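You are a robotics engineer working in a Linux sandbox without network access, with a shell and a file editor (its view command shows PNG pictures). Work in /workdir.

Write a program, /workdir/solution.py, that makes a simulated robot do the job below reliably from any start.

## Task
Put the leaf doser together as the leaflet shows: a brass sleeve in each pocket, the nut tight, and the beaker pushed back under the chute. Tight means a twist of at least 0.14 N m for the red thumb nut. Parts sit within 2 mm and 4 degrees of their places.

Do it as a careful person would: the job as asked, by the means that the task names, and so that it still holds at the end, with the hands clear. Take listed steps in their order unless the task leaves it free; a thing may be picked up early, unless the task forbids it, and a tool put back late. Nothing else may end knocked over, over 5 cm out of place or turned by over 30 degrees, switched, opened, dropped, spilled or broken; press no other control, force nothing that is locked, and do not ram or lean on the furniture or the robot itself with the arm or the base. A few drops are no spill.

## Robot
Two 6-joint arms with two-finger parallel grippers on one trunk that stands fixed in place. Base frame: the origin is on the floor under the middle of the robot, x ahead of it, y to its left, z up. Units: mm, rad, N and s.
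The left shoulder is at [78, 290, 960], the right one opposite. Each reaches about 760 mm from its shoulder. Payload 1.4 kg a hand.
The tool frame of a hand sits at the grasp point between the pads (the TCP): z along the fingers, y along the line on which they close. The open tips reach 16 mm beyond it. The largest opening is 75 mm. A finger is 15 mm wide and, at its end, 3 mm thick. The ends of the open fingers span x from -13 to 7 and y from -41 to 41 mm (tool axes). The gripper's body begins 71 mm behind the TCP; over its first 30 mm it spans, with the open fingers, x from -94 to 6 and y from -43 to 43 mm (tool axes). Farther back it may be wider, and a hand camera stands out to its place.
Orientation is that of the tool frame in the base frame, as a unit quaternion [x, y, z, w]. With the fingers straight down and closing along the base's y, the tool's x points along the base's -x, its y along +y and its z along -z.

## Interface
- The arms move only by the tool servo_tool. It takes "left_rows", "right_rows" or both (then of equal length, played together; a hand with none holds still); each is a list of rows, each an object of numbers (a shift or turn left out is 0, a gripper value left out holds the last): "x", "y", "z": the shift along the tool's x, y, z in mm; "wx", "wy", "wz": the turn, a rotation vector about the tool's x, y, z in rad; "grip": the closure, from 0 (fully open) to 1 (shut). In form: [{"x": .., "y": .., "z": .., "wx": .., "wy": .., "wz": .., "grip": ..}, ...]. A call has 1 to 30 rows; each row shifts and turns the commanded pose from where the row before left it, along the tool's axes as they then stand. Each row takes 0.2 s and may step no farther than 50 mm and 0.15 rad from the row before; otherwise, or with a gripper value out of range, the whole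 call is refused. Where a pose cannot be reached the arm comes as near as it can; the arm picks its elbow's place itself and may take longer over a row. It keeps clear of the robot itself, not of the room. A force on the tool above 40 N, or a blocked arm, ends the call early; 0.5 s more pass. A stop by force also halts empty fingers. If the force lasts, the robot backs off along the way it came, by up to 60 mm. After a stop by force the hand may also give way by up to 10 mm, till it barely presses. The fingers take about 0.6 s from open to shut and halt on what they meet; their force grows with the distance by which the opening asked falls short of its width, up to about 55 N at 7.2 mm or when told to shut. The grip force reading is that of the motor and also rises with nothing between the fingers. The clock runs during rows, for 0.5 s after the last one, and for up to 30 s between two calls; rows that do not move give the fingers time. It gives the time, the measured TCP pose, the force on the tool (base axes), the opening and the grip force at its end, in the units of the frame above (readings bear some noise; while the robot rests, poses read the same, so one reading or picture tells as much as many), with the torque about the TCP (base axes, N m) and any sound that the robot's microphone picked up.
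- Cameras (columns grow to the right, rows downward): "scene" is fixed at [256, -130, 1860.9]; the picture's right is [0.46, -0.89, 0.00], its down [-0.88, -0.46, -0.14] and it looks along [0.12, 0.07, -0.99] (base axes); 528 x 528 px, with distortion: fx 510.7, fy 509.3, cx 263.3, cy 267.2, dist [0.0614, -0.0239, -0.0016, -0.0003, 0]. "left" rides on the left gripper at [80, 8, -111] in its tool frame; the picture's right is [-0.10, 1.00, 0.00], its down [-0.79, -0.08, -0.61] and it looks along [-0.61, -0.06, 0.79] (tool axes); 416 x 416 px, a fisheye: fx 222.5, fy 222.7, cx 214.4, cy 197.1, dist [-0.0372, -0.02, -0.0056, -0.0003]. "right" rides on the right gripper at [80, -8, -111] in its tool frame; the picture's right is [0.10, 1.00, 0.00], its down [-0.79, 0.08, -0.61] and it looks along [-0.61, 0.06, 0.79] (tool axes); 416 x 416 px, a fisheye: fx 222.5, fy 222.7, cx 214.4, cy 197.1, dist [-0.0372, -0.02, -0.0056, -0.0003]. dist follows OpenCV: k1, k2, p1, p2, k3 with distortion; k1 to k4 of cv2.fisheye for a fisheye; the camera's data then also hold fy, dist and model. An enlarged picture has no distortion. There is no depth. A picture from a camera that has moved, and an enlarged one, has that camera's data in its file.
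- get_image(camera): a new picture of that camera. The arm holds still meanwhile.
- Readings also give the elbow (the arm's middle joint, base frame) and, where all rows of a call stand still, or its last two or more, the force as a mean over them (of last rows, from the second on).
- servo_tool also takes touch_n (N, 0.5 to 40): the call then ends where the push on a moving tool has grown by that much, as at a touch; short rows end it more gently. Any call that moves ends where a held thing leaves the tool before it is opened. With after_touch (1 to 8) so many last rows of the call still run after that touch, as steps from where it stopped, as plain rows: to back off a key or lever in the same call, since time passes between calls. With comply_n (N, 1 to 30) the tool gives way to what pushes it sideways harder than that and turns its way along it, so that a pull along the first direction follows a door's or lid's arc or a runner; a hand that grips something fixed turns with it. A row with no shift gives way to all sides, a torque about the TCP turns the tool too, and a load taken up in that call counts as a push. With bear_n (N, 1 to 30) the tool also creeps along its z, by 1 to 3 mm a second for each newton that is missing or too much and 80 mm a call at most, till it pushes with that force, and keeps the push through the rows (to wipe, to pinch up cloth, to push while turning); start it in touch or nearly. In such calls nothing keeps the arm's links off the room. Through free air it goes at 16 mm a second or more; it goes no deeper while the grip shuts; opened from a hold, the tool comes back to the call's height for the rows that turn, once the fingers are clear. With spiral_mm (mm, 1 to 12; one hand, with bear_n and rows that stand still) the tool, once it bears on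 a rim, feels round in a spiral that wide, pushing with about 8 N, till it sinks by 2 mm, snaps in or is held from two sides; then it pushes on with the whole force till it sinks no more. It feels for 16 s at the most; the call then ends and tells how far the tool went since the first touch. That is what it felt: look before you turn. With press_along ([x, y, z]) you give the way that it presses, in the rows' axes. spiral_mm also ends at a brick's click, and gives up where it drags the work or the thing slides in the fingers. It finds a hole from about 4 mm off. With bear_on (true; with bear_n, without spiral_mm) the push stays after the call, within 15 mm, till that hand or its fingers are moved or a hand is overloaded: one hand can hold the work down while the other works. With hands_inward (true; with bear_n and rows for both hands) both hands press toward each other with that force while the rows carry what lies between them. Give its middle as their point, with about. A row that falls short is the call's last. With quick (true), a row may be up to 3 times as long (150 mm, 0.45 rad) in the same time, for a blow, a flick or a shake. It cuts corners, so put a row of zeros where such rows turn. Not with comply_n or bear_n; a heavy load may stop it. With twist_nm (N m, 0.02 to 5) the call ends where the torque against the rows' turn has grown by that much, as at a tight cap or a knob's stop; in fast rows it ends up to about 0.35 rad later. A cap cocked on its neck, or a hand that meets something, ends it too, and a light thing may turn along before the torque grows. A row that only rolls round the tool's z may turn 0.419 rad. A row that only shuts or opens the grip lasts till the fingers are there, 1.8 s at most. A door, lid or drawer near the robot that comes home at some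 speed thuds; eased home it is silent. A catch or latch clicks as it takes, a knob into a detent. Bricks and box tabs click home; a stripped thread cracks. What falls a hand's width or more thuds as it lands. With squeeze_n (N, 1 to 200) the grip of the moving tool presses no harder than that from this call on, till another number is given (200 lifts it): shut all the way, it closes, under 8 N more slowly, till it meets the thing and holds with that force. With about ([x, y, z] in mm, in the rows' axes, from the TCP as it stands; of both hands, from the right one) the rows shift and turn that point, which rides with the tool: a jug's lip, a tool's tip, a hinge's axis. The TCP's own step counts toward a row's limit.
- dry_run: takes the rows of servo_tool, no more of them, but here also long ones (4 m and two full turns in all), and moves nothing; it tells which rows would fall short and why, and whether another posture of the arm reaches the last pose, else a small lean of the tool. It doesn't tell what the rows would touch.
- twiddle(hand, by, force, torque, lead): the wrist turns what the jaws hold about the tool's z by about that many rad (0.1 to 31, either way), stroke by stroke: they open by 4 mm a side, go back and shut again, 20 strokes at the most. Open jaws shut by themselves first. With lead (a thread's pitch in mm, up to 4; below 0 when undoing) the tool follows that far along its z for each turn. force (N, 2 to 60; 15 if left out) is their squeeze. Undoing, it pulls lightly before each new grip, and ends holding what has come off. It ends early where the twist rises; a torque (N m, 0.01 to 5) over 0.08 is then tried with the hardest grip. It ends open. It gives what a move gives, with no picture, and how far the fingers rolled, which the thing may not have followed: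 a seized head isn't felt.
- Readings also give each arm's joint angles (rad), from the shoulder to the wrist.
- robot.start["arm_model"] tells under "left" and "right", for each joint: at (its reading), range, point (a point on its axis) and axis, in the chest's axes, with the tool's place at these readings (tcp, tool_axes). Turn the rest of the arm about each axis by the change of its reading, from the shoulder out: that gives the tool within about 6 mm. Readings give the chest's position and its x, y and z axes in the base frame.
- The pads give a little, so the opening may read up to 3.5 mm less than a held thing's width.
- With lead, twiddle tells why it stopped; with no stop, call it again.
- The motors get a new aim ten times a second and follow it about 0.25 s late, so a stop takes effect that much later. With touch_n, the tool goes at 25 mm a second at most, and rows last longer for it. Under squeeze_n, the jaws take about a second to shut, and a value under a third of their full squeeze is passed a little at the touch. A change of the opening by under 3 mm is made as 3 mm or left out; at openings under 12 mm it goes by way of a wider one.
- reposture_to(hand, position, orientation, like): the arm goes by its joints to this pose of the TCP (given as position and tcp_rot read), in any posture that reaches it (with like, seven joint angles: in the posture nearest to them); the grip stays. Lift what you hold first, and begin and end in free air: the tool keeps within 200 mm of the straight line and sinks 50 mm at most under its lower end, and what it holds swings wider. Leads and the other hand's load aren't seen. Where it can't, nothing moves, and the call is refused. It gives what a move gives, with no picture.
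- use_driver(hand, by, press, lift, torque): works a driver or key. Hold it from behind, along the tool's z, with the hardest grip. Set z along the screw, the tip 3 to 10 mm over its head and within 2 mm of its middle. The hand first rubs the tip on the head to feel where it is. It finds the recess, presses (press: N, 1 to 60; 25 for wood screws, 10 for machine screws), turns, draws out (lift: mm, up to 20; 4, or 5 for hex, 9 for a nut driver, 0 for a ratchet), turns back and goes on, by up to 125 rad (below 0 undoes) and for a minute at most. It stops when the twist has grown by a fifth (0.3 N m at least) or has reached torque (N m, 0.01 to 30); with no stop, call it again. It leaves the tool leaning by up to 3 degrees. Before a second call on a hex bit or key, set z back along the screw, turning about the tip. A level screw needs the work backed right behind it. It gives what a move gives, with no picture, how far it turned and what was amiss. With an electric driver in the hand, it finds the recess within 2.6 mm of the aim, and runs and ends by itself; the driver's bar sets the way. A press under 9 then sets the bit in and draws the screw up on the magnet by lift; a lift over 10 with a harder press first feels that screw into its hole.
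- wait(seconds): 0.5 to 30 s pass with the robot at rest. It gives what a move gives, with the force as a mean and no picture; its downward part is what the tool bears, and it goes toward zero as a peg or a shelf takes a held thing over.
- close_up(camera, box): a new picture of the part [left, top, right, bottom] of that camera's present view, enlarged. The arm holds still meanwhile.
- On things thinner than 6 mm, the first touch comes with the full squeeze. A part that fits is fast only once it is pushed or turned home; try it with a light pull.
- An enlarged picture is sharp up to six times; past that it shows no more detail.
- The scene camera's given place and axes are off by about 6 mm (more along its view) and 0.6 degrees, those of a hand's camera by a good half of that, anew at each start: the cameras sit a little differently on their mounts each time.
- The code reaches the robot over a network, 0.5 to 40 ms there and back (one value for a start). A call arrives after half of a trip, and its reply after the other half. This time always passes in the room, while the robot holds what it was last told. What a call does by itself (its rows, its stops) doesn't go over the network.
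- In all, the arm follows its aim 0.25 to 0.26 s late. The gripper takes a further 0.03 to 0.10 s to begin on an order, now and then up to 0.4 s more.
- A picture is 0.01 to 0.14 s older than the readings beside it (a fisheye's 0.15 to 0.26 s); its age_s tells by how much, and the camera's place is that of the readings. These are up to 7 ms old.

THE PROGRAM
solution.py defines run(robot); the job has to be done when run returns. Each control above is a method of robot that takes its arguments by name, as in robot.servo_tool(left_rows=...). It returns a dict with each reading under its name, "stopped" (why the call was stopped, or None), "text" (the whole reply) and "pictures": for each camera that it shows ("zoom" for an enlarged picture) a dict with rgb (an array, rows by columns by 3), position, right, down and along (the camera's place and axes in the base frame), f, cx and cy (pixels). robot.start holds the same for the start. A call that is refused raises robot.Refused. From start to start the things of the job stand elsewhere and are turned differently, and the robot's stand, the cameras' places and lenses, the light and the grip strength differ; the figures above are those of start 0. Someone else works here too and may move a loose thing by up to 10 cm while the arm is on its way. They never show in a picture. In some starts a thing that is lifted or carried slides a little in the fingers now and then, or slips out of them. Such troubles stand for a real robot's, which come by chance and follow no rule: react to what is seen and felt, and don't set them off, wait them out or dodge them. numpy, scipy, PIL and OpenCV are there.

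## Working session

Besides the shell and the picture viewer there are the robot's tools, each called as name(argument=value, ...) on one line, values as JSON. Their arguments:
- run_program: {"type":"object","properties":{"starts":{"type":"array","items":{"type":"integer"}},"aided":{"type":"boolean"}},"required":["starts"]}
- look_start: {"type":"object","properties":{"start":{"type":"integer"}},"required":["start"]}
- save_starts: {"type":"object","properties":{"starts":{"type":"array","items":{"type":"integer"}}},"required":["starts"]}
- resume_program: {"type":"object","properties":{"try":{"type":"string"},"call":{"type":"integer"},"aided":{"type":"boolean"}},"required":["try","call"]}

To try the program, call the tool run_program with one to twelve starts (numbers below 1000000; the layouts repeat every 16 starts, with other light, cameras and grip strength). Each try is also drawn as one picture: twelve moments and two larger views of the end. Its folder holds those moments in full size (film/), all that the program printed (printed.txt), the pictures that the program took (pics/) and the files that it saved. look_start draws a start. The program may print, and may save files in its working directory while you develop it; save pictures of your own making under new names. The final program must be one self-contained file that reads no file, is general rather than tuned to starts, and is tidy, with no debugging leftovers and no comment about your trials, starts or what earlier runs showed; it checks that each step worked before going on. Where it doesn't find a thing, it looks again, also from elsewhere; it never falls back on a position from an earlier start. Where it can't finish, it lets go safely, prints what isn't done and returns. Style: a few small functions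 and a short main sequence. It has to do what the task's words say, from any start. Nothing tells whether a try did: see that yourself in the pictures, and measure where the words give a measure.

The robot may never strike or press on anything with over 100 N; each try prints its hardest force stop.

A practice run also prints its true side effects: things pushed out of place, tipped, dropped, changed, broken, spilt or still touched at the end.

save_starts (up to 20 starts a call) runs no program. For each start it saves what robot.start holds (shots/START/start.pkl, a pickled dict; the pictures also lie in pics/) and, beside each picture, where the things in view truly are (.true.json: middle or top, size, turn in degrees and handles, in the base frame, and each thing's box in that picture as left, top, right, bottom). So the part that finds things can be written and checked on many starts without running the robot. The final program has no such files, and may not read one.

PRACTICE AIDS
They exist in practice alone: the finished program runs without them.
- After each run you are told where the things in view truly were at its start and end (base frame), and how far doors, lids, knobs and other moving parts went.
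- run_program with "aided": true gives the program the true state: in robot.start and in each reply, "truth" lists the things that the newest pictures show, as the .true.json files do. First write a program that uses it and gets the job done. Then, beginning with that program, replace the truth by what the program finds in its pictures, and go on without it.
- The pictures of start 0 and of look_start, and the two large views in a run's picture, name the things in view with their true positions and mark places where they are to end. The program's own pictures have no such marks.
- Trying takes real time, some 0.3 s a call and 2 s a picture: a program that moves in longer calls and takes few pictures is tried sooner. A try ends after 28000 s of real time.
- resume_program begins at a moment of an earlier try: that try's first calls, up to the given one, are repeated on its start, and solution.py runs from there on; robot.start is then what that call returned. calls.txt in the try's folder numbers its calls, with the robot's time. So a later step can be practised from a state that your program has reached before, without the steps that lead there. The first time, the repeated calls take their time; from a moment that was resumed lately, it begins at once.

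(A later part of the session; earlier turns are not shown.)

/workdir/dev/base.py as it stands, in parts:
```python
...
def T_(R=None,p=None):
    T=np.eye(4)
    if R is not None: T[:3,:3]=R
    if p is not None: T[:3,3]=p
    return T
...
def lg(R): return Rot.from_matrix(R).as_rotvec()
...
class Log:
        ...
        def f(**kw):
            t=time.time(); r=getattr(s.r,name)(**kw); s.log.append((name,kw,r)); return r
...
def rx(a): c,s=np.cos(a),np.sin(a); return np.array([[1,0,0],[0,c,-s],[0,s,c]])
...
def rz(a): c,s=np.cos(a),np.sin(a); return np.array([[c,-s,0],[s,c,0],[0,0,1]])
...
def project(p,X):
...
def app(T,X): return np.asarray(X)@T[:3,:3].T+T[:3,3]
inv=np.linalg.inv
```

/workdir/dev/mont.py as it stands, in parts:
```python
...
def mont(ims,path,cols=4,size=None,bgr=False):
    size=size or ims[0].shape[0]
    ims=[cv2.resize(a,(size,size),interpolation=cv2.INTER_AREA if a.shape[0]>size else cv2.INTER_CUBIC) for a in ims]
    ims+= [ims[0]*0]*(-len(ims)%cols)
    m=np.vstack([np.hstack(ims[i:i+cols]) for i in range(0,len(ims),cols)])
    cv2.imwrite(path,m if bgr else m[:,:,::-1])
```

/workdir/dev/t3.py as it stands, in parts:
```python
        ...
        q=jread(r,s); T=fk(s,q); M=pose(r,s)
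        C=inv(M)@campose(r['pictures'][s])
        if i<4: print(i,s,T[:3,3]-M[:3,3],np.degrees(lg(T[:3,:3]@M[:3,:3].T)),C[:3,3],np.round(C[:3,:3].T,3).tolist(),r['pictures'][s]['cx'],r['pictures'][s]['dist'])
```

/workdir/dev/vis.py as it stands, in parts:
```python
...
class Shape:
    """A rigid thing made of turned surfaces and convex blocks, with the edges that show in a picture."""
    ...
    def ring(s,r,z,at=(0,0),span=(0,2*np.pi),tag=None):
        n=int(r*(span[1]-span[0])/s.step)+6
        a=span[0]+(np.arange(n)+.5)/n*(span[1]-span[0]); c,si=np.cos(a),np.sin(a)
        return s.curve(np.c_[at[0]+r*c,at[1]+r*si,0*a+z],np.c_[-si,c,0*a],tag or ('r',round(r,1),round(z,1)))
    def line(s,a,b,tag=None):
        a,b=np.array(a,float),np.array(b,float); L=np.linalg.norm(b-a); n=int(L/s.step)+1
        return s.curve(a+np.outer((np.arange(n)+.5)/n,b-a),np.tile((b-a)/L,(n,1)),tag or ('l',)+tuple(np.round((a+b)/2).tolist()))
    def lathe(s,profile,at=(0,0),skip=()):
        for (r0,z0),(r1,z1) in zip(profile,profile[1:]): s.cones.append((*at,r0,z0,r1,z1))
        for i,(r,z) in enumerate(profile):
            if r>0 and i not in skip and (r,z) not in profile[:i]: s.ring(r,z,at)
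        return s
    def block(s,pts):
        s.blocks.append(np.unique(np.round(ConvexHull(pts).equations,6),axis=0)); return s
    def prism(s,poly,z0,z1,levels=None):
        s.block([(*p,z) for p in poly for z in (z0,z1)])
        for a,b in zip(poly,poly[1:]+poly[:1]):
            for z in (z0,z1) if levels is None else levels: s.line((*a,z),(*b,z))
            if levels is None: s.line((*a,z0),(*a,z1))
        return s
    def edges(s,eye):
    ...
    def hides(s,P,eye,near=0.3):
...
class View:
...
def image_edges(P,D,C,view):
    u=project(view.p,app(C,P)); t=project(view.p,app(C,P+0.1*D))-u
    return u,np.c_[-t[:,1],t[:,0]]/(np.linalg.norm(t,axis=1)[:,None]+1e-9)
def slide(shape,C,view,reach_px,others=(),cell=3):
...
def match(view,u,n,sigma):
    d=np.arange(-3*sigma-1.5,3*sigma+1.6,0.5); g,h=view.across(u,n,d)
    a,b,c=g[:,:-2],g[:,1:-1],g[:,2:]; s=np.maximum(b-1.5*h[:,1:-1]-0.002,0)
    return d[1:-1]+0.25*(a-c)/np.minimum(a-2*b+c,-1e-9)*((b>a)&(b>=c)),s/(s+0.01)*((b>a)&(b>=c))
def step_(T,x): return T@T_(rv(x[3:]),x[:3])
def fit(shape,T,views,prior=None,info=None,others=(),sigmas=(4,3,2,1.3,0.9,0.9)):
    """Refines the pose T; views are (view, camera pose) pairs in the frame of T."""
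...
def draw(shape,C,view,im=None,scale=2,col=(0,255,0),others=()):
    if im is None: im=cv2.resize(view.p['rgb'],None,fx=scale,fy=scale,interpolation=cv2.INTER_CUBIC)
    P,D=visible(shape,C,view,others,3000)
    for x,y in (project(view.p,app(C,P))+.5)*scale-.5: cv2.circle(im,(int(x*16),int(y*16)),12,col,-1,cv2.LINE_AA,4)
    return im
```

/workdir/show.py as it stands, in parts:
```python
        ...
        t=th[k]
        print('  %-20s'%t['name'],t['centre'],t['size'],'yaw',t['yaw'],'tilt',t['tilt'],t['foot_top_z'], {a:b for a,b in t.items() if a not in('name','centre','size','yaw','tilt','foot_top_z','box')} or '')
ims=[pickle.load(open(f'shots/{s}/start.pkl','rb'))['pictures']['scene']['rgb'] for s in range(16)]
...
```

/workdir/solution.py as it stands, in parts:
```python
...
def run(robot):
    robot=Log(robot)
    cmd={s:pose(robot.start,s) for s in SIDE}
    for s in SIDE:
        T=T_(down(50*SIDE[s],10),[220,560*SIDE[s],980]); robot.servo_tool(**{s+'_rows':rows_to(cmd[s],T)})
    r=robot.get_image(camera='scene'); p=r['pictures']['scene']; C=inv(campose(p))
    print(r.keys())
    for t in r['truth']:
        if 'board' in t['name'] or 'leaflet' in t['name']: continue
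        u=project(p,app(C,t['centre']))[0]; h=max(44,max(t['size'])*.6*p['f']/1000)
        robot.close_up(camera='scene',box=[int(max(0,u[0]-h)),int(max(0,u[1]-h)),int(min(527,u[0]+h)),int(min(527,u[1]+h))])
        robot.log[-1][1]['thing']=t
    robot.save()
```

View /workdir/pics/a.png

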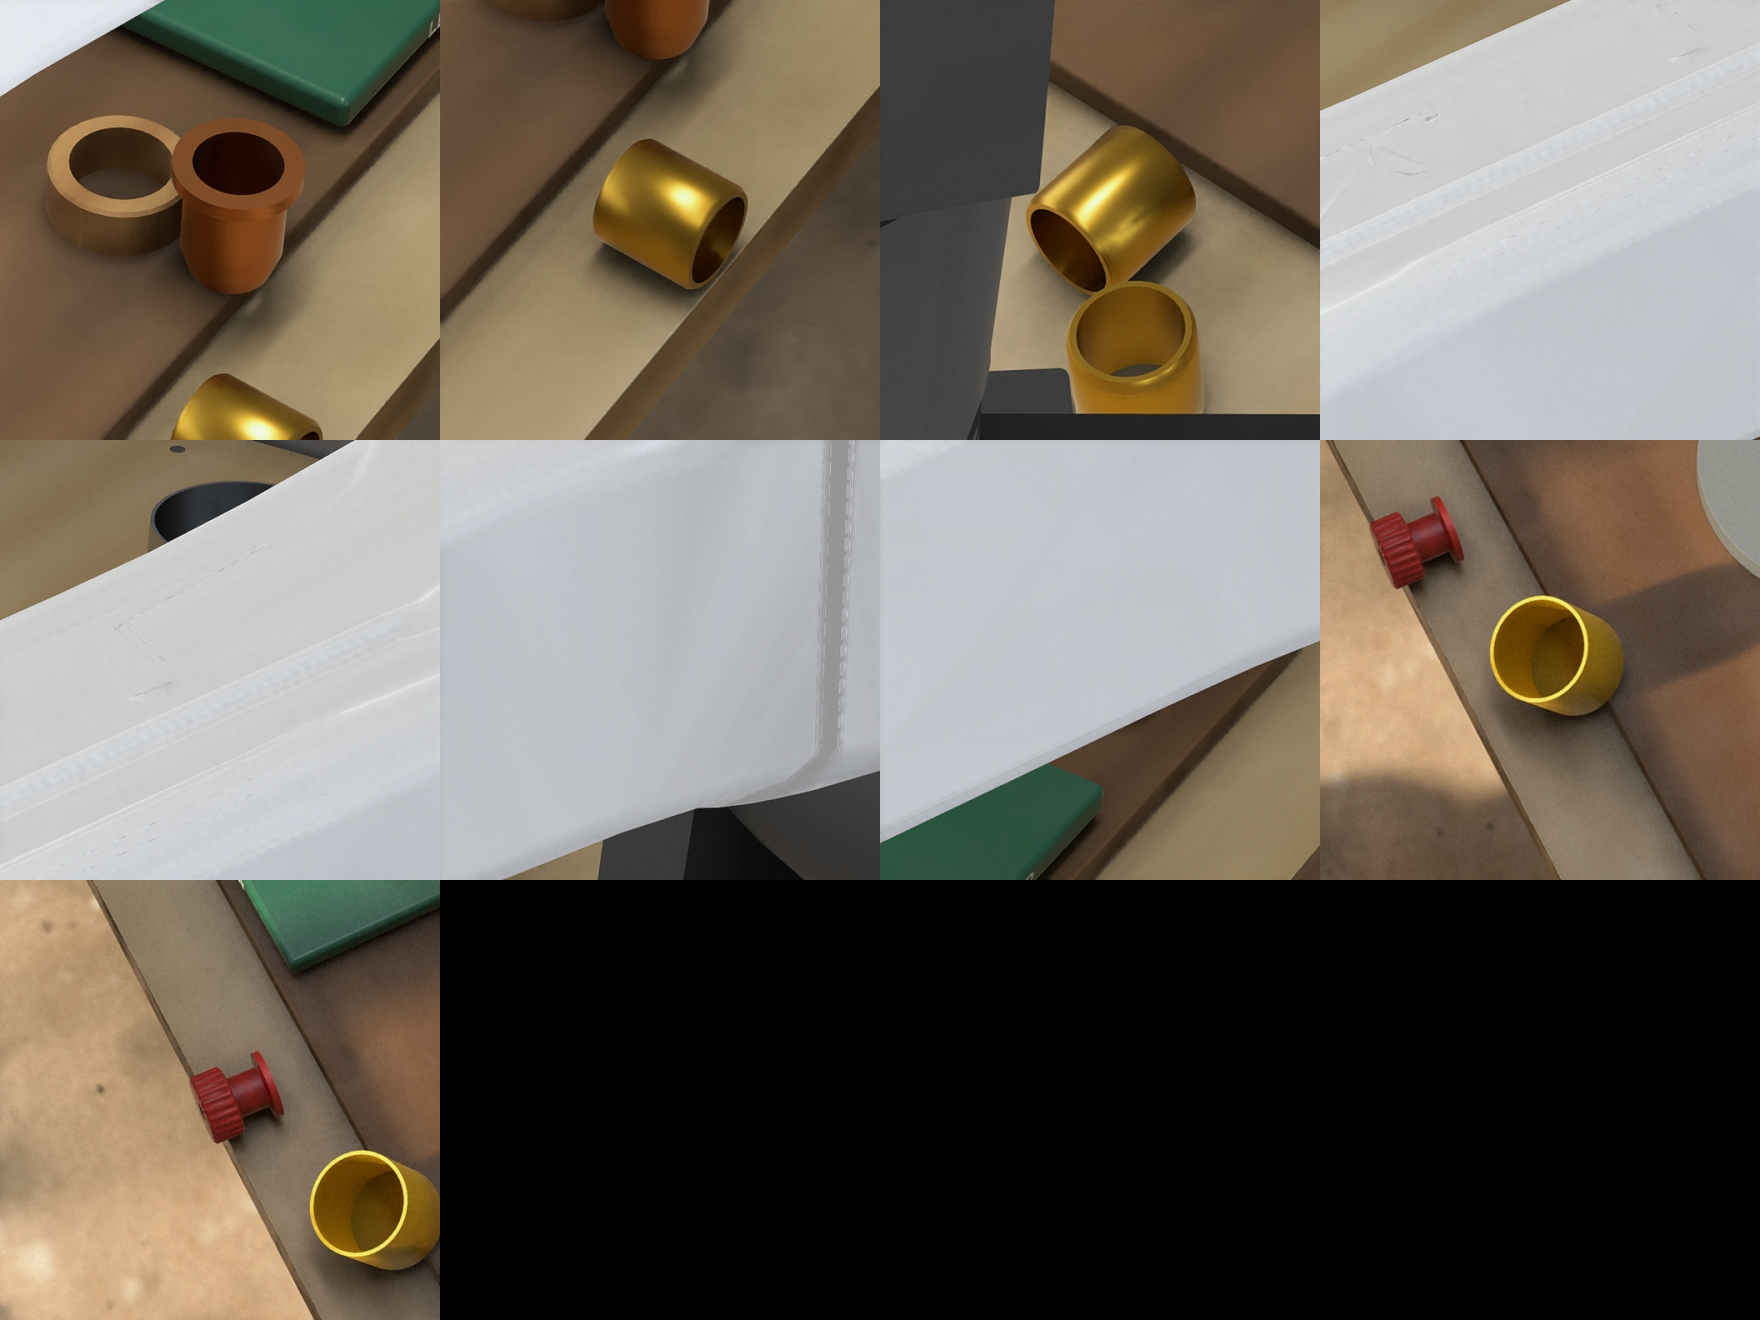

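```bash
cd /workdir; cat > dev/dims.py <<'E'
import sys; sys.path.insert(0,'dev')
from vis import *; from mont import *
def bundle(make,par,obs,free,sigmas=(4,3,2,1.5,1,1,0.8,0.8),sd=1.0):
    par=dict(par); p0=dict(par); obs=[list(o) for o in obs]; priors=[o[1].copy() for o in obs]
    for sigma in sigmas:
        sh=make(**par); shs=[make(**{**par,k:par[k]+1e-4}) for k in free]; m=len(free); N=m+6*len(obs)
        blocks=[]
        for i,(v,C,sdv) in enumerate(obs):
            eye=inv(C)[:3,3]; P,D=sh.edges(eye); X=app(C,P); u=project(v.p,X)
            k=(u>4).all(1)&(u<v.w-5).all(1)&~sh.hides(P,eye)
            u,n=image_edges(P[k],D[k],C,v); J=np.zeros((k.sum(),N))
            for j,s2 in enumerate(shs):
                P2=s2.edges(eye)[0]
                if len(P2)==len(P): J[:,j]=((project(v.p,app(C,P2[k]))-u)*n).sum(1)/1e-4
            for j,e in enumerate(np.eye(6)*1e-4): J[:,m+6*i+j]=((project(v.p,app(step_(C,e),P[k]))-u)*n).sum(1)/1e-4
            blocks.append((J,*match(v,u,n,sigma)))
        J,d,w=(np.vstack(a) for a in zip(*blocks))
        info=np.diag(np.r_[[1/sd**2]*m,np.concatenate([1/np.array(o[2],float)**2 for o in obs])])
        e=np.r_[[par[k]-p0[k] for k in free],np.concatenate([np.r_[(inv(p)@o[1])[:3,3],lg((inv(p)@o[1])[:3,:3])] for p,o in zip(priors,obs)])]; x=np.zeros(N)
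        for _ in range(8):
            p=w*np.exp(-0.5*((d-(J@x)[:,None])/sigma)**2); tot=p.sum(1); W=tot/(tot+0.15)/(6*max(sigma,1)**2)*np.minimum(1,0.3+tot)
            H=J.T@(J*W[:,None]); x=np.linalg.solve(H+info,J.T@(W*(p*d).sum(1)/(tot+1e-9))-info@e)
        for j,k in enumerate(free): par[k]+=x[j]
        for i,o in enumerate(obs): o[1]=step_(o[1],x[m+6*i:m+6*i+6])
    s=np.sqrt(np.diag(np.linalg.inv(H+info)))
    print(' '.join('%s=%.2f(%.2f)'%(k,par[k],s[j]) for j,k in enumerate(free)),'q %.2f'%p.max(1).mean())
    return par,obs
def coarse(sh,C,v,reach=90,dist=(0.92,0.96,1,1.04,1.08),tilt=(0,),cell=3):
    best=(-9,C)
    for k in dist:
        for a in tilt:
            C2=C.copy(); C2[:3,3]*=k; C2[:3,:3]=rx(a)@C2[:3,:3]
            best=max(best,slide(sh,C2,v,reach,cell=cell),key=lambda b:b[0])
    return best
def nut(R=15.2,z1=19,z2=30.5,r=7.5,F=14,f=3,b=4,H=32):
    return Shape(1).lathe([(b,0),(F,0),(F,f),(r,f),(r,z1),(R,z1),(R,z2),(b,H),(b,0)])
def beaker(R=21.5,r=20,f=2,H=42): return Shape(1).lathe([(0,0),(R,0),(R,H),(r,H),(r,f),(0,f)])
def lid(R=41,z0=8,z1=10.5,R2=40,z2=11.5,k=8,k2=6.5,z3=26.5,P=37,p=35,H=28,z4=11.5): return Shape(1.5).lathe([(0,0),(p,0),(P,z0),(R,z0),(R,z1),(R2,z2),(k,z4),(k,z3),(k2,H),(0,H)])
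def hopper(R=40,r=38.5,z1=72,z0=38,n=13,n0=12,zc=2,H=115): return Shape(2).lathe([(10,0),(n0,0),(n,zc),(n,z0),(R,z1),(R,H),(r,H),(r,z1+.5),(10,z0+1),(10,0)],skip=(3,4,7,8))
def chute(R=18,r=12,z1=35,b=14.5,z0=8,b0=12.3,H=39,r0=10.5): return Shape(1).lathe([(r0,0),(b0,0),(b,z0),(b,z1),(R,z1),(R,H),(r,H),(r0,0)],skip=(2,))
def sleeve(R=14,r=11.7,c=13,z=2,H=30): return Shape(1).lathe([(r,0),(c,0),(R,z),(R,H-z),(c,H),(r,H),(r,0)],skip=(2,3))
def wheel(R=58.5,h=30,k=10,b=5.2,p=14.5,d=37,H=42):
    s=Shape(1.5).lathe([(b,0),(R,0),(R,h),(k,h),(k,H),(b,H),(b,0)])
    for a in np.arange(5)*2*np.pi/5:
        at=d*np.cos(a),d*np.sin(a); s.lathe([(p,0),(p,h)],at); s.holes.append((*at,p))
    return s
def ear(s,R,e,r,z0,z1,levels):
    a=np.arccos((R-r)/e); c,si=np.cos(a),np.sin(a)
    s.cones+=[(0,0,R,z0,R,z1),(0,0,0,z1,R,z1)]
    for z in levels:
        s.ring(R,z,span=(a,2*np.pi-a)); s.ring(r,z,(e,0),(-a,a))
        for g in (1,-1): s.line((R*c,g*R*si,z),(e+r*c,g*r*si,z))
    s.block([(x,g*y,z) for x,y in ((R*.9,R*.7),(e+r*c,r*si),(e+r,r*.3)) for g in (1,-1) for z in (z0,z1)])
def cover(R=62,e=75,r=12,h=14,b=10.5,d=37,c=17,ci=13.5,p=4.5,H=28,n=11):
    s=Shape(1.5); ear(s,R,e,r,0,h,(0,h)); s.lathe([(b,0),(b,h)]).lathe([(c,h),(c,H),(ci,H),(ci,h)],(d,0)).lathe([(p,0),(p,h)],(e,0)).lathe([(n,h),(n,0)],(d,0))
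    s.holes+=[(0,0,b),(d,0,n),(e,0,p)]; return s
def stand(R=62,e=75,r=12,h=110,t1=4,t2=12,d=37,cb=18.3,cz=4,ch=15,sp=5,z1=154,st=3.9,H=167,po=8,pz=141,pi=4,pt=158,x0=-120,L=205,W=75,bz=10):
    s=Shape(1.5); ear(s,R,e,r,h-t2,h,(h,h-t1,h-t2))
    s.lathe([(cb,h),(cb,h-cz),(ch,h-cz),(ch,h-t2)],(-d,0)); s.holes.append((-d,0,cb)); s.cones.append((0,0,0,h-t2,R,h-t2))
    s.lathe([(sp,h),(sp,z1),(st,z1),(st,H),(0,H)],skip=(2,)).lathe([(po,h),(po,pz),(pi,pz),(pi,pt-5),(2,pt),(0,pt)],(e,0),skip=(3,))
    s.prism([(x0,-W),(x0+L,-W),(x0+L,W),(x0,W)],0,bz,levels=(0,)); s.ring(1e-3,bz)
    s.block([(x,y,z) for x in (35,70) for y in (-15,15) for z in (bz,h-t2)])
    return s
if __name__=='__main__':
    import inspect
    L=pickle.load(open('runs/005_start0/log.pkl','rb')); Z=[r['pictures']['zoom'] for n,k,r in L if n=='close_up']
    S=[(k['thing'],r['pictures']['zoom'],s) for s in (0,8,6) for n,k,r in pickle.load(open(f'runs/006_start{s}/log.pkl','rb')) if n=='close_up']
    todo={'nut':(nut,[375,-135],0,[0]),'beaker':(beaker,[371,-210],0,[2,3]),'lid':(lid,[400,-335],0,[4,5]),'cover':(cover,[485,-180],-8,[6,7]),'hopper':(hopper,[530,-333],0,[8,9]),'chute':(chute,[358,109],0,[26,27]),'sleeve':(sleeve,[378,206],0,[28,29]),'wheel':(wheel,[484,178],-11,[30,31])}
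    ims=[]
    for name in sys.argv[1:]:
        make,xy,yaw,idx=todo[name]; par={k:float(v.default) for k,v in inspect.signature(make).parameters.items()}
        sh=make(**par); obs=[]
        lst=[(Z[i],xy) for i in idx]+([(Z[1],[397,-114])] if name=='nut' else [])
        for p,xy_ in lst:
            v=View(p); C=inv(v.T)@T_(rz(np.radians(yaw)),[*xy_,740]); sc,C=coarse(sh,C,v,150,tilt=(-.05,0,.05))
            C,_,q=fit(sh,C,[(v,np.eye(4))]); obs.append((v,C,[30,30,30,.2,.2,.2]))
        for t,p,s in S:
            if name in t['name'] and t['tilt']==0 and not (name=='lid')^('lid' in t['name']) and (s!=8 or name in('chute',)) and (name!='sleeve' or s==0) and (s!=6 or name not in('chute','hopper')):
                yw=np.radians(t['yaw']+90); o=np.array([*t['centre'][:2],t['foot_top_z'][0]])-(rz(yw)@[12.5,0,0] if name=='cover' else 0)
                v=View(p); C=inv(v.T)@T_(rz(yw),o); sc,C=coarse(sh,C,v,80,dist=(1,))
                C,_,q=fit(sh,C,[(v,np.eye(4))],info=np.diag(1/np.array([5,5,4,.01,.01,.1])**2)); obs.append((v,C,[5,5,4,.01,.01,.1]))
        print(name,len(obs))
        par,obs=bundle(make,par,obs,[k for k in par if k!='H'],sd=1.5)
        par,obs=bundle(make,par,obs,[k for k in par],sigmas=(1.5,1,.8,.8))
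        sh=make(**par); ims+=[draw(sh,C,v)[::-1,::-1] for v,C,_ in obs[:2]]
        for v,C,_ in obs[:2]: W=v.T@C; print('  ',W[:3,3],np.degrees(lg(W[:3,:3])))
    mont(ims,'pics/a.png',4,480)
E
time python3 dev/dims.py nut beaker lid cover hopper chute sleeve wheel
```

```text
nut 3
R=15.19(0.08) z1=19.11(0.19) z2=31.05(0.14) r=8.80(0.13) F=14.88(0.10) f=2.93(0.15) b=4.04(0.07) q 0.60
R=15.19(0.09) z1=19.00(0.24) z2=30.91(0.28) r=8.79(0.14) F=14.88(0.11) f=2.87(0.16) b=4.04(0.07) H=31.81(0.30) q 0.61
   [ 374.79 -141.25  738.3 ] [-1.32  1.08 -0.61]
   [ 400.   -119.77  736.15] [-1.74  0.16 -1.33]
beaker 3
R=20.78(0.09) r=20.86(0.08) f=2.00(1.50) q 0.49
R=20.80(0.09) r=20.83(0.09) f=1.39(0.31) H=41.58(0.33) q 0.51
   [ 369.64 -215.8   736.64] [-0.46  2.52 -0.51]
   [ 374.48 -215.59  734.78] [-1.36  2.05 -1.26]
lid 4
R=40.93(0.12) z0=7.83(0.29) z1=10.23(0.25) R2=40.97(0.12) z2=10.21(0.25) k=8.98(0.06) k2=9.01(0.08) z3=27.93(0.30) P=37.00(1.50) p=34.08(0.36) z4=11.39(0.37) q 0.76
R=40.93(0.12) z0=7.82(0.42) z1=10.21(0.40) R2=40.97(0.12) z2=10.19(0.40) k=8.99(0.06) k2=9.02(0.08) z3=27.97(0.43) P=37.00(1.00) p=34.06(0.44) H=27.99(0.43) z4=11.38(0.46) q 0.76
   [ 398.12 -338.86  736.92] [-0.95  1.63 -0.24]
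   [ 401.98 -338.03  731.87] [-0.99  1.16 -0.34]
cover 4
R=62.26(0.17) e=72.21(0.29) r=13.67(0.19) h=12.22(0.16) b=12.54(0.08) d=39.60(0.14) c=20.20(0.08) ci=16.67(0.09) p=5.61(0.15) n=12.18(0.10) q 0.71
R=62.27(0.17) e=72.10(0.28) r=13.76(0.19) h=12.22(0.20) b=12.55(0.08) d=39.60(0.14) c=20.21(0.08) ci=16.68(0.09) p=5.59(0.15) H=28.02(0.28) n=12.19(0.10) q 0.71
   [ 483.98 -185.01  738.81] [-1.63  0.98 -7.2 ]
   [ 485.4  -184.97  736.69] [-1.72  1.09 -7.6 ]
hopper 3
R=38.32(0.16) r=38.31(0.16) z1=72.38(0.81) z0=36.76(0.94) n=14.92(0.34) n0=12.00(1.50) zc=1.78(0.96) q 0.70
R=38.29(0.15) r=38.30(0.16) z1=72.47(0.76) z0=36.48(0.79) n=15.00(0.32) n0=12.00(1.00) zc=1.72(0.78) H=115.05(0.67) q 0.71
   [ 529.87 -338.03  735.78] [-1.69  0.69 -0.25]
   [ 534.38 -338.65  734.38] [-1.25  0.65 -0.8 ]
chute 4
R=18.01(0.07) r=12.30(0.06) z1=35.00(1.50) b=14.17(0.08) z0=8.00(1.50) b0=11.18(0.18) r0=9.32(0.19) q 0.71
R=18.00(0.07) r=12.31(0.06) z1=34.23(0.30) b=14.18(0.09) z0=8.13(0.48) b0=11.31(0.22) H=38.84(0.29) r0=9.28(0.19) q 0.75
   [352.84  97.75 736.96] [-3.6  -0.76 -0.98]
   [350.    97.58 738.46] [-4.02 -0.17 -2.97]
sleeve 6
R=14.56(0.06) r=13.15(0.06) c=13.15(0.06) z=2.00(1.50) q 0.59
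R=14.55(0.07) r=13.13(0.06) c=13.13(0.06) z=1.67(0.43) H=29.96(0.25) q 0.59
   [369.7  199.71 747.89] [-3.33  0.31 -0.68]
   [372.33 197.85 743.75] [-3.77 -0.35 -2.25]
wheel 6
R=58.90(0.12) h=30.00(1.50) k=11.88(0.09) b=6.34(0.11) p=15.23(0.04) d=39.35(0.09) q 0.44
R=59.05(0.12) h=29.30(0.18) k=11.92(0.09) b=6.37(0.11) p=15.25(0.04) d=39.45(0.09) H=40.88(0.27) q 0.45
   [483.44 170.04 740.74] [-3.08 -1.97 -9.36]
   [481.26 168.7  744.46] [ -3.42  -1.98 -10.9 ]
real	0m9.330s
user	0m11.564s
sys	0m0.471s
```

View /workdir/pics/a.png

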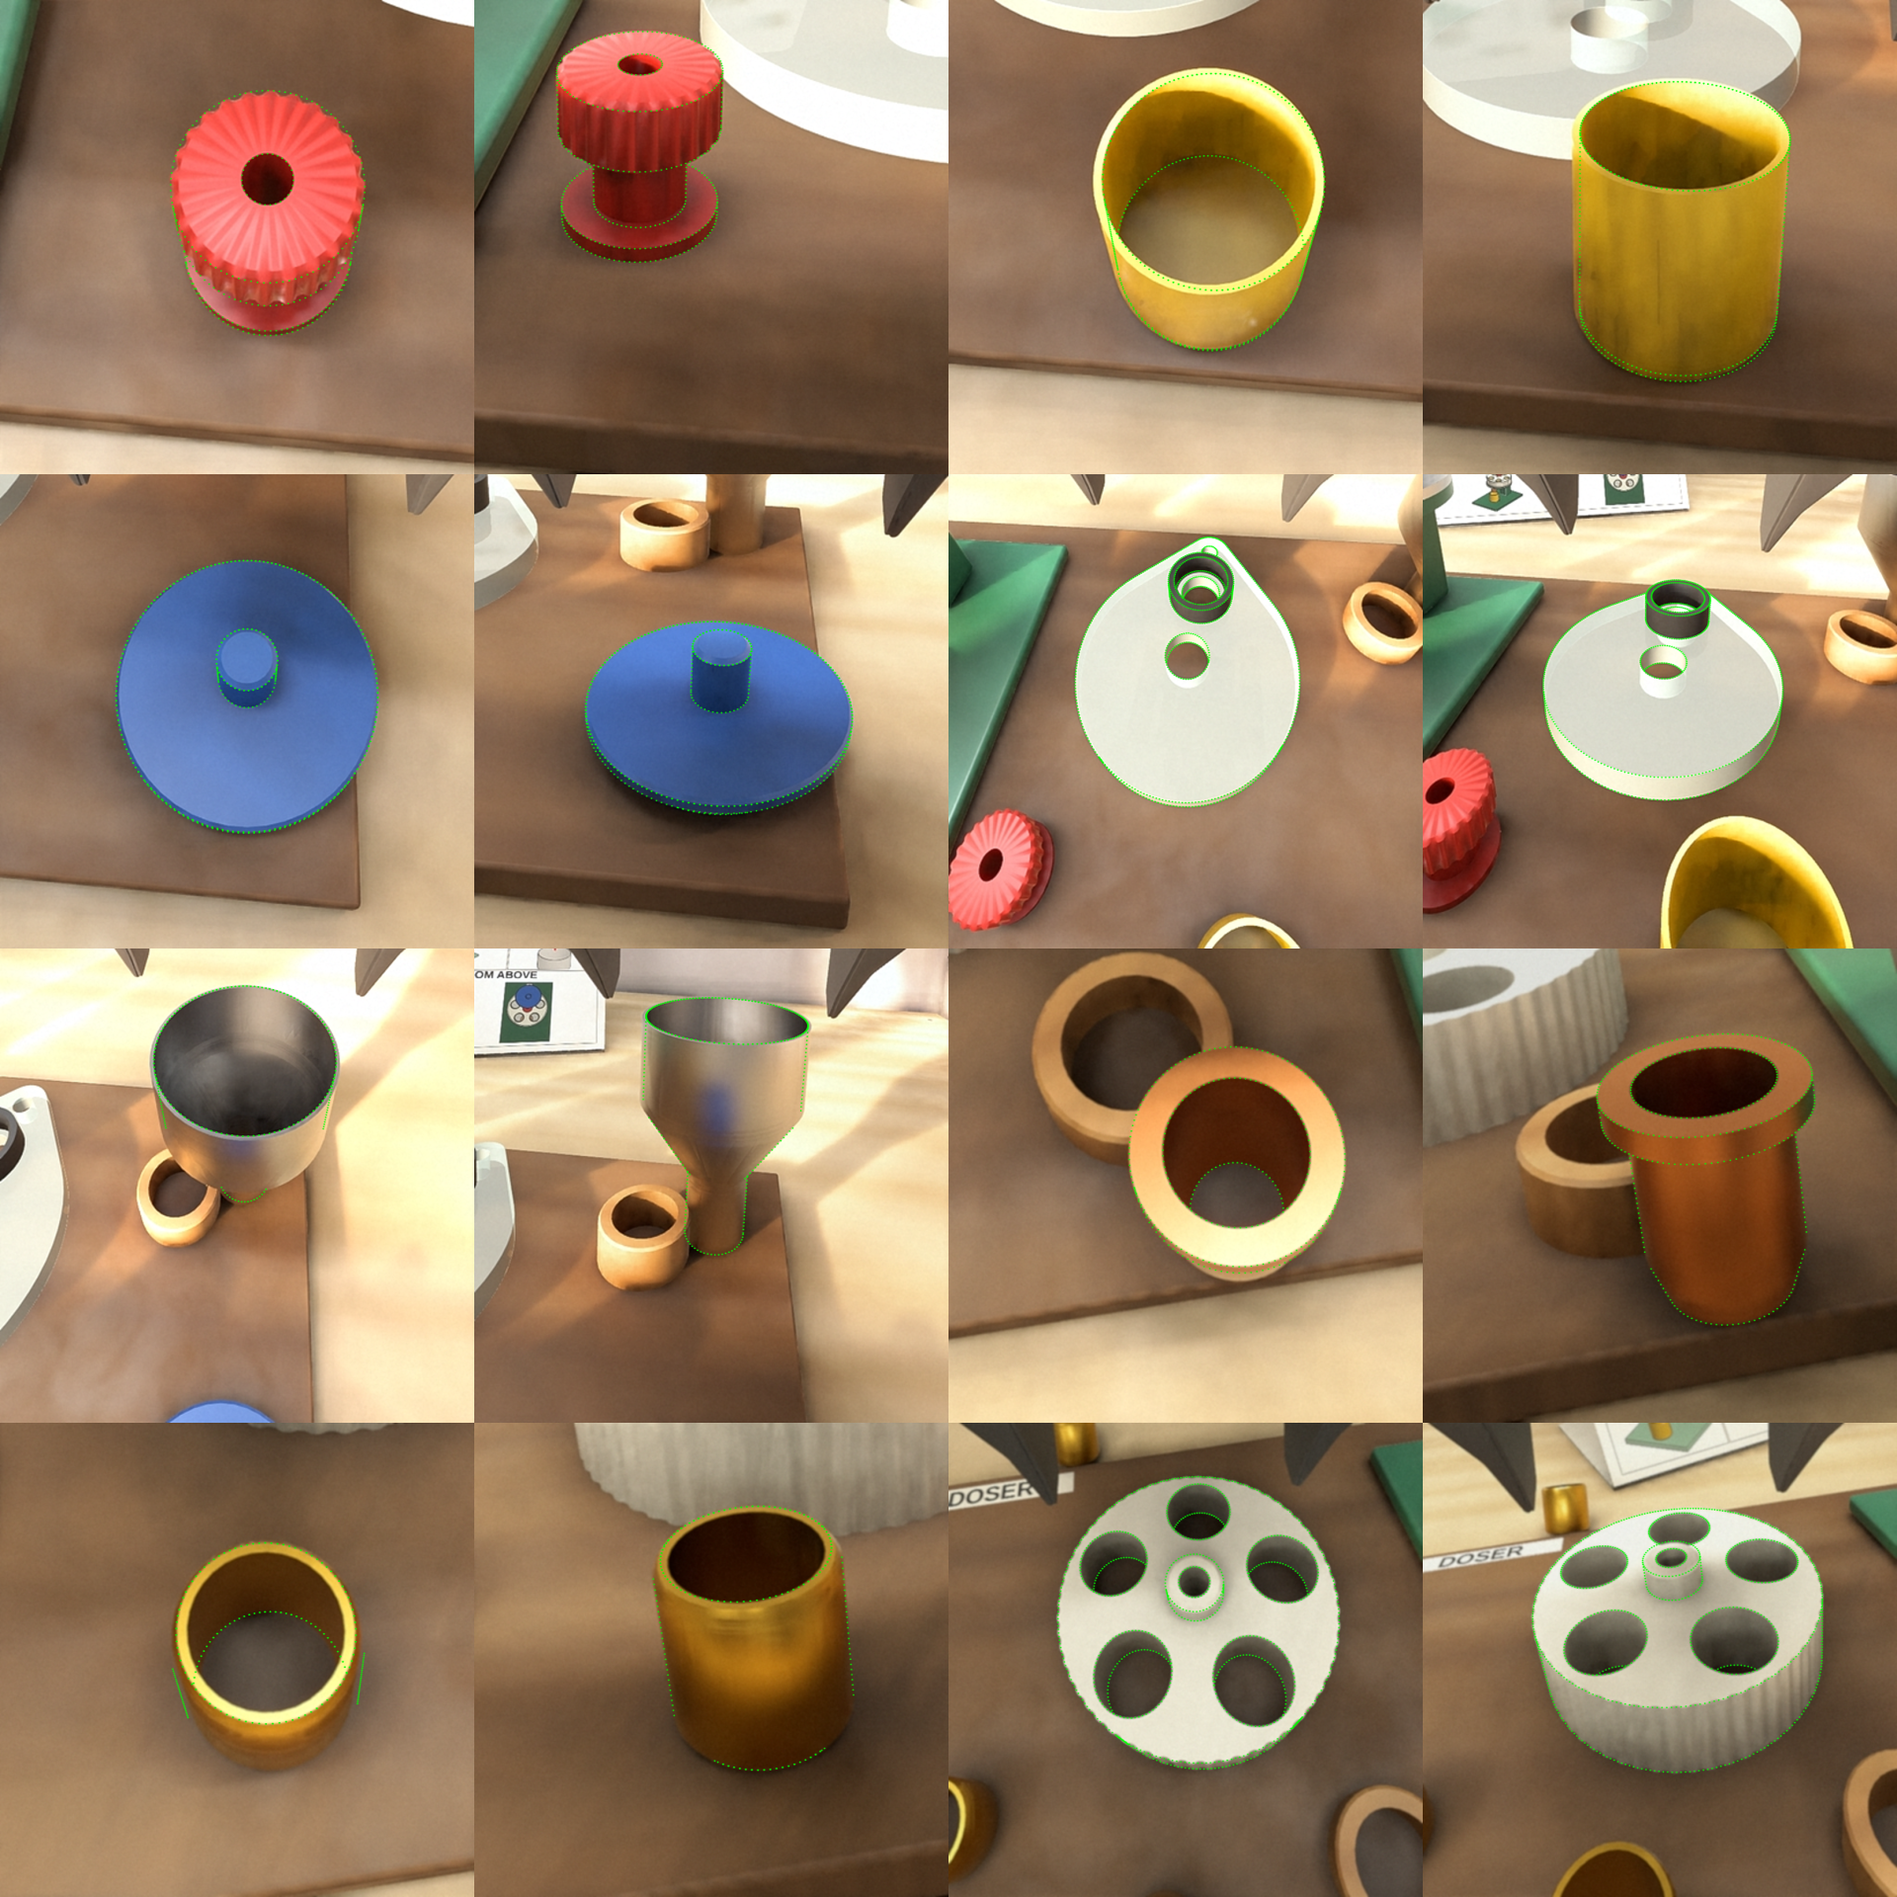

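```bash
cd /workdir; cat > dev/dims2.py <<'E'
from dims import *
import inspect
def best_fit(sh,C,v,reach,dist,info=None,tilt=(0,)):
    out=[]
    for k in dist:
      for a in tilt:
        C2=C.copy(); C2[:3,3]*=k; C2[:3,:3]=rx(a)@C2[:3,:3]; out.append(slide(sh,C2,v,reach,cell=2))
    out.sort(key=lambda b:-b[0])
    res=[fit(sh,c,[(v,np.eye(4))],info=info,sigmas=(2,1.5,1,1,.8)) for _,c in out[:4]]
    return max(res,key=lambda r:r[2])
if __name__=='__main__':
    L=pickle.load(open('runs/005_start0/log.pkl','rb')); Z=[r['pictures']['zoom'] for n,k,r in L if n=='close_up']
    S=[(k['thing'],r['pictures']['zoom'],s) for s in (0,8,6) for n,k,r in pickle.load(open(f'runs/006_start{s}/log.pkl','rb')) if n=='close_up']
    todo={'beaker':(beaker,[371,-210],0,[2,3],dict(R=21.5,r=20),'R'),'lid':(lid,[400,-335],0,[4,5],dict(k=9,k2=7.5,z1=10.5,R2=40,z2=12,z4=12),'R'),'hopper':(hopper,[530,-333],0,[8,9],dict(n=16,n0=14,z0=37,zc=2.5),'R'),'chute':(chute,[358,109],0,[26,27],dict(z1=34,b=14.2,b0=11.3,r0=9.3,r=12.2),'R'),'sleeve':(sleeve,[378,206],0,[28,29],dict(R=15,r=12,c=13.8,z=2.5),'H'),'wheel':(wheel,[484,178],-11,[30,31],dict(R=59.5,k=12,b=6.4,p=15.45,d=40),'d')}
    ims=[]
    for name in sys.argv[1:]:
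        make,xy,yaw,idx,ini,fix=todo[name]; par={k:float(v.default) for k,v in inspect.signature(make).parameters.items()}; par.update(ini)
        sh=make(**par); obs=[]
        for i in idx:
            v=View(Z[i]); C=inv(v.T)@T_(rz(np.radians(yaw)),[*xy,740]); C,_,q=best_fit(sh,C,v,130,np.arange(.93,1.08,.02),tilt=(-.04,0,.04)); obs.append((v,C,[30,30,30,.2,.2,.2]))
        for t,p,s in S:
            if name in t['name'] and (t['tilt']==0 or s==8 and name=='sleeve' and t['centre'][0]==311) and not (name=='lid')^('lid' in t['name']) and 'cover' not in t['name'] and (s!=8 or name in('chute','sleeve') and t['centre'][0]<360) and (name!='sleeve' or s!=6) and (s!=6 or name not in('chute','hopper')):
                yw=np.radians(t['yaw']+90); T=T_(rz(yw),[*t['centre'][:2],t['foot_top_z'][0]]); sd=np.array([5,5,4,.01,.01,.1])
                if t['tilt']: T=T_(ry(np.pi/2),np.array(t['centre'])-[15,0,0]); sd=np.array([5,5,4,.2,.2,.1])
                v=View(p); C,_,q=best_fit(sh,inv(v.T)@T,v,80,(1,),np.diag(1/sd**2)); obs.append((v,C,sd))
        print(name,len(obs))
        par,obs=bundle(make,par,obs,[k for k in par if k!=fix],sigmas=(1.5,1.2,1,1,.8,.8,.8),sd=1)
        sh=make(**par); ims+=[draw(sh,C,v)[::-1,::-1] for v,C,_ in obs[:2]+(obs[-1:] if name in('sleeve','beaker') else [])]
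    mont(ims,'pics/a.png',4,480)
E
cd /workdir; time python3 dev/dims2.py beaker lid hopper sleeve wheel chute
cat > dev/dims3.py <<'E'
from dims2 import *
L=pickle.load(open('runs/005_start0/log.pkl','rb')); Z=[r['pictures']['zoom'] for n,k,r in L if n=='close_up']
par={k:float(v.default) for k,v in inspect.signature(stand).parameters.items()}
par.update(e=72,r=14,d=40,sp=6,po=10,pi=5,h=110,ch=14.7,cb=18.4,cz=5,t1=4,t2=12,x0=-118,pz=141,pt=160)
sh=stand(**par); ims=[]; obs=[]
for i in (10,14,18,22):
    v=View(Z[i]); C=inv(v.T)@T_(None,[470,-10,740]); C,_,q=best_fit(sh,C,v,60,np.arange(.93,1.08,.02),tilt=(-.04,0,.04)); print(q,(v.T@C)[:3,3],np.degrees(lg((v.T@C)[:3,:3])))
    ims.append(draw(sh,C,v)[::-1,::-1])
mont(ims,'pics/b.png',2,700)
E
python3 dev/dims3.py
```

```text
beaker 3
r=19.87(0.05) f=1.98(0.41) H=40.95(0.23) q 0.77
lid 4
z0=7.72(0.43) z1=9.90(0.42) R2=40.37(0.06) z2=12.14(0.42) k=9.05(0.06) k2=7.53(0.09) z3=26.48(0.51) P=37.00(1.00) p=34.10(0.42) H=28.06(0.51) z4=11.68(0.46) q 0.66
hopper 3
r=38.43(0.08) z1=72.85(0.75) z0=36.51(0.78) n=15.33(0.33) n0=14.36(0.61) zc=2.63(0.78) H=114.30(0.64) q 0.61
sleeve 7
R=14.85(0.05) r=12.29(0.04) c=13.98(0.05) z=2.50(1.00) q 0.72
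wheel 4
R=59.83(0.07) h=29.62(0.18) k=12.07(0.09) b=6.45(0.11) p=15.45(0.04) H=41.30(0.27) q 0.64
chute 4
r=12.31(0.04) z1=34.21(0.21) b=14.18(0.08) z0=8.11(0.48) b0=11.30(1.00) H=38.83(0.21) r0=9.28(0.18) q 0.75
0.4820848323159497 [466.19 -18.13 740.15] [-0.66  1.15  0.95]
0.4758681587417673 [474.11 -15.52 738.62] [-0.94 -0.03  0.13]
0.4865629755920797 [468.94 -16.34 735.7 ] [-0.83  0.8   0.56]
0.4737078027432402 [468.8  -21.27 742.69] [-2.09  0.41 -0.08]
real	0m6.447s
user	0m7.499s
sys	0m0.192s
```

View /workdir/pics/b.png

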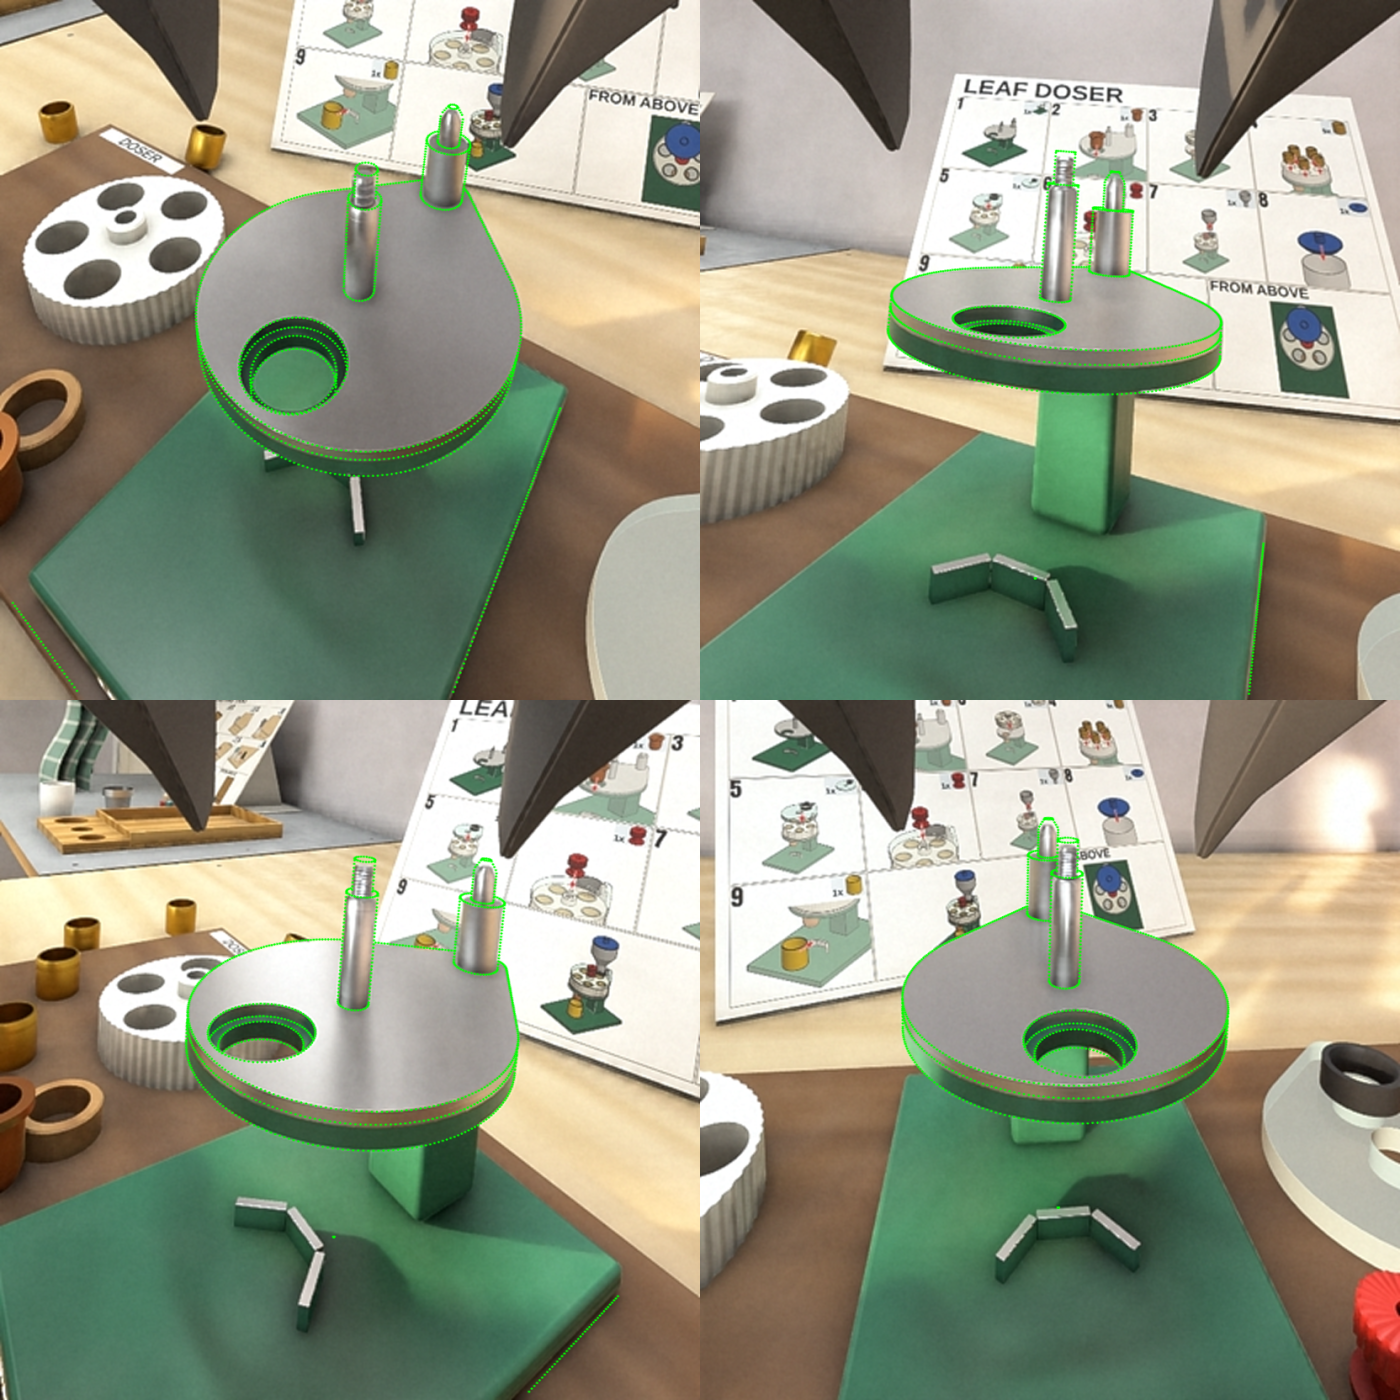

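```bash
cd /workdir; python3 - <<'E'
import re
s=open('dev/dims.py').read()
s=s.replace("""        for i,(v,C,sdv) in enumerate(obs):
            eye=""","""        for i,(vs,C,sdv) in enumerate(obs):
          for v in (vs if isinstance(vs,list) else [vs]):
            eye=""")
open('dev/dims.py','w').write(s)
E
cat > dev/dims3.py <<'E'
from dims2 import *
def stand(R=62,e=72,r=14,h=110,t1=4,t2=12,d=40,cb=18.4,cz=5,ch=14.7,sp=6,z1=151,z2=153,sc=5,st=3.9,H=166,tp=2.8,po=10,pz=141,pi=5,pt=160,pc=154,pr=2,x0=-110,x1=95,W=75,bz=9,vr=22,vt=3,va=.87,vl=9.5,vz=20,cx=35,cw=16,cx1=70):
    s=Shape(1.5); ear(s,R,e,r,h-t2,h,(h,h-t1,h-t2))
    s.lathe([(cb,h),(cb,h-cz),(ch,h-cz),(ch,h-t2)],(-d,0)); s.holes.append((-d,0,cb)); s.cones.append((0,0,0,h-t2,R,h-t2))
    s.lathe([(sp,h),(sp,z1),(sc,z2),(st,z2),(st,H-1.5),(tp,H),(0,H)],skip=(1,4)).lathe([(po,h),(po,pz),(pi,pz),(pi,pc),(pr,pt),(0,pt)],(e,0),skip=(3,))
    s.prism([(x0,-W),(x1,-W),(x1,W),(x0,W)],0,bz,levels=(0,bz))
    s.prism([(cx,-cw),(cx1,-cw),(cx1,cw),(cx,cw)],bz+1,h-t2)
    for a in (-va,0,va):
        s.prism([tuple((rz(a)@[x,y,0])[:2]-[d,0]) for x,y in ((vr,-vl),(vr+vt,-vl),(vr+vt,vl),(vr,vl))],bz+1,vz,levels=(vz,))
    return s
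if __name__=='__main__':
  L=pickle.load(open('runs/005_start0/log.pkl','rb')); Z=[r['pictures']['zoom'] for n,k,r in L if n=='close_up']
  par={k:float(v.default) for k,v in inspect.signature(stand).parameters.items()}
  sh=stand(**par); ims=[]; obs=[]
  for i in (10,14,18,22):
    v=View(Z[i]); C=inv(v.T)@T_(None,[470,-10,740]); C,_,q=best_fit(sh,C,v,60,np.arange(.93,1.08,.02),tilt=(-.04,0,.04))
    obs.append(([v]+[View(Z[i+k]) for k in (1,2,3)],C,[30,30,30,.2,.2,.2]))
  par,obs=bundle(stand,par,obs,['x0','x1','W','h','vr','vz','va','cx','cw','cx1','bz'],sigmas=(6,6,5,4,3,2),sd=5)
  par,obs=bundle(stand,par,obs,[k for k in par if k!='R'],sigmas=(2.5,2,1.5,1.2,1,1,.8,.8),sd=2)
  sh=stand(**par)
  for vs,C,_ in obs[1:3]: ims+=[draw(sh,C,v)[::-1,::-1] for v in (vs[0],vs[1],vs[3])]
  for vs,C,_ in obs: print((vs[0].T@C)[:3,3],np.degrees(lg((vs[0].T@C)[:3,:3])))
  mont(ims,'pics/b.png',3,560)
E
python3 dev/dims3.py
```

```text
x0=-113.02(0.21) x1=88.50(0.54) W=73.82(0.12) h=110.69(0.12) vr=22.00(5.00) vz=24.31(0.26) va=0.87(5.00) cx=31.32(0.36) cw=16.90(0.15) cx1=65.14(0.82) bz=11.76(0.28) q 0.61
e=71.71(0.16) r=13.84(0.17) h=110.14(0.27) t1=4.79(0.05) t2=11.57(0.05) d=39.39(0.05) cb=18.33(0.03) cz=4.86(0.06) ch=14.60(0.04) sp=5.86(0.03) z1=151.34(0.58) z2=152.86(0.30) sc=4.61(0.15) st=3.59(0.10) H=164.77(0.31) tp=2.87(0.20) po=8.78(0.06) pz=140.27(0.30) pi=4.81(0.09) pt=157.55(0.34) pc=153.24(0.62) pr=1.38(0.46) x0=-113.01(0.13) x1=88.84(0.36) W=73.80(0.08) bz=11.37(0.23) vr=22.31(0.13) vt=4.02(0.14) va=0.87(0.01) vl=10.30(0.15) vz=22.76(0.26) cx=29.99(0.25) cw=16.78(0.09) cx1=64.61(0.47) q 0.56
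[466.9  -19.7  740.47] [-1.46  0.67  0.55]
[474.19 -16.26 738.23] [-1.07 -0.57 -0.52]
[468.76 -17.03 735.65] [-1.07  0.82  0.06]
[468.68 -20.95 742.64] [-2.01  0.37  0.35]
```

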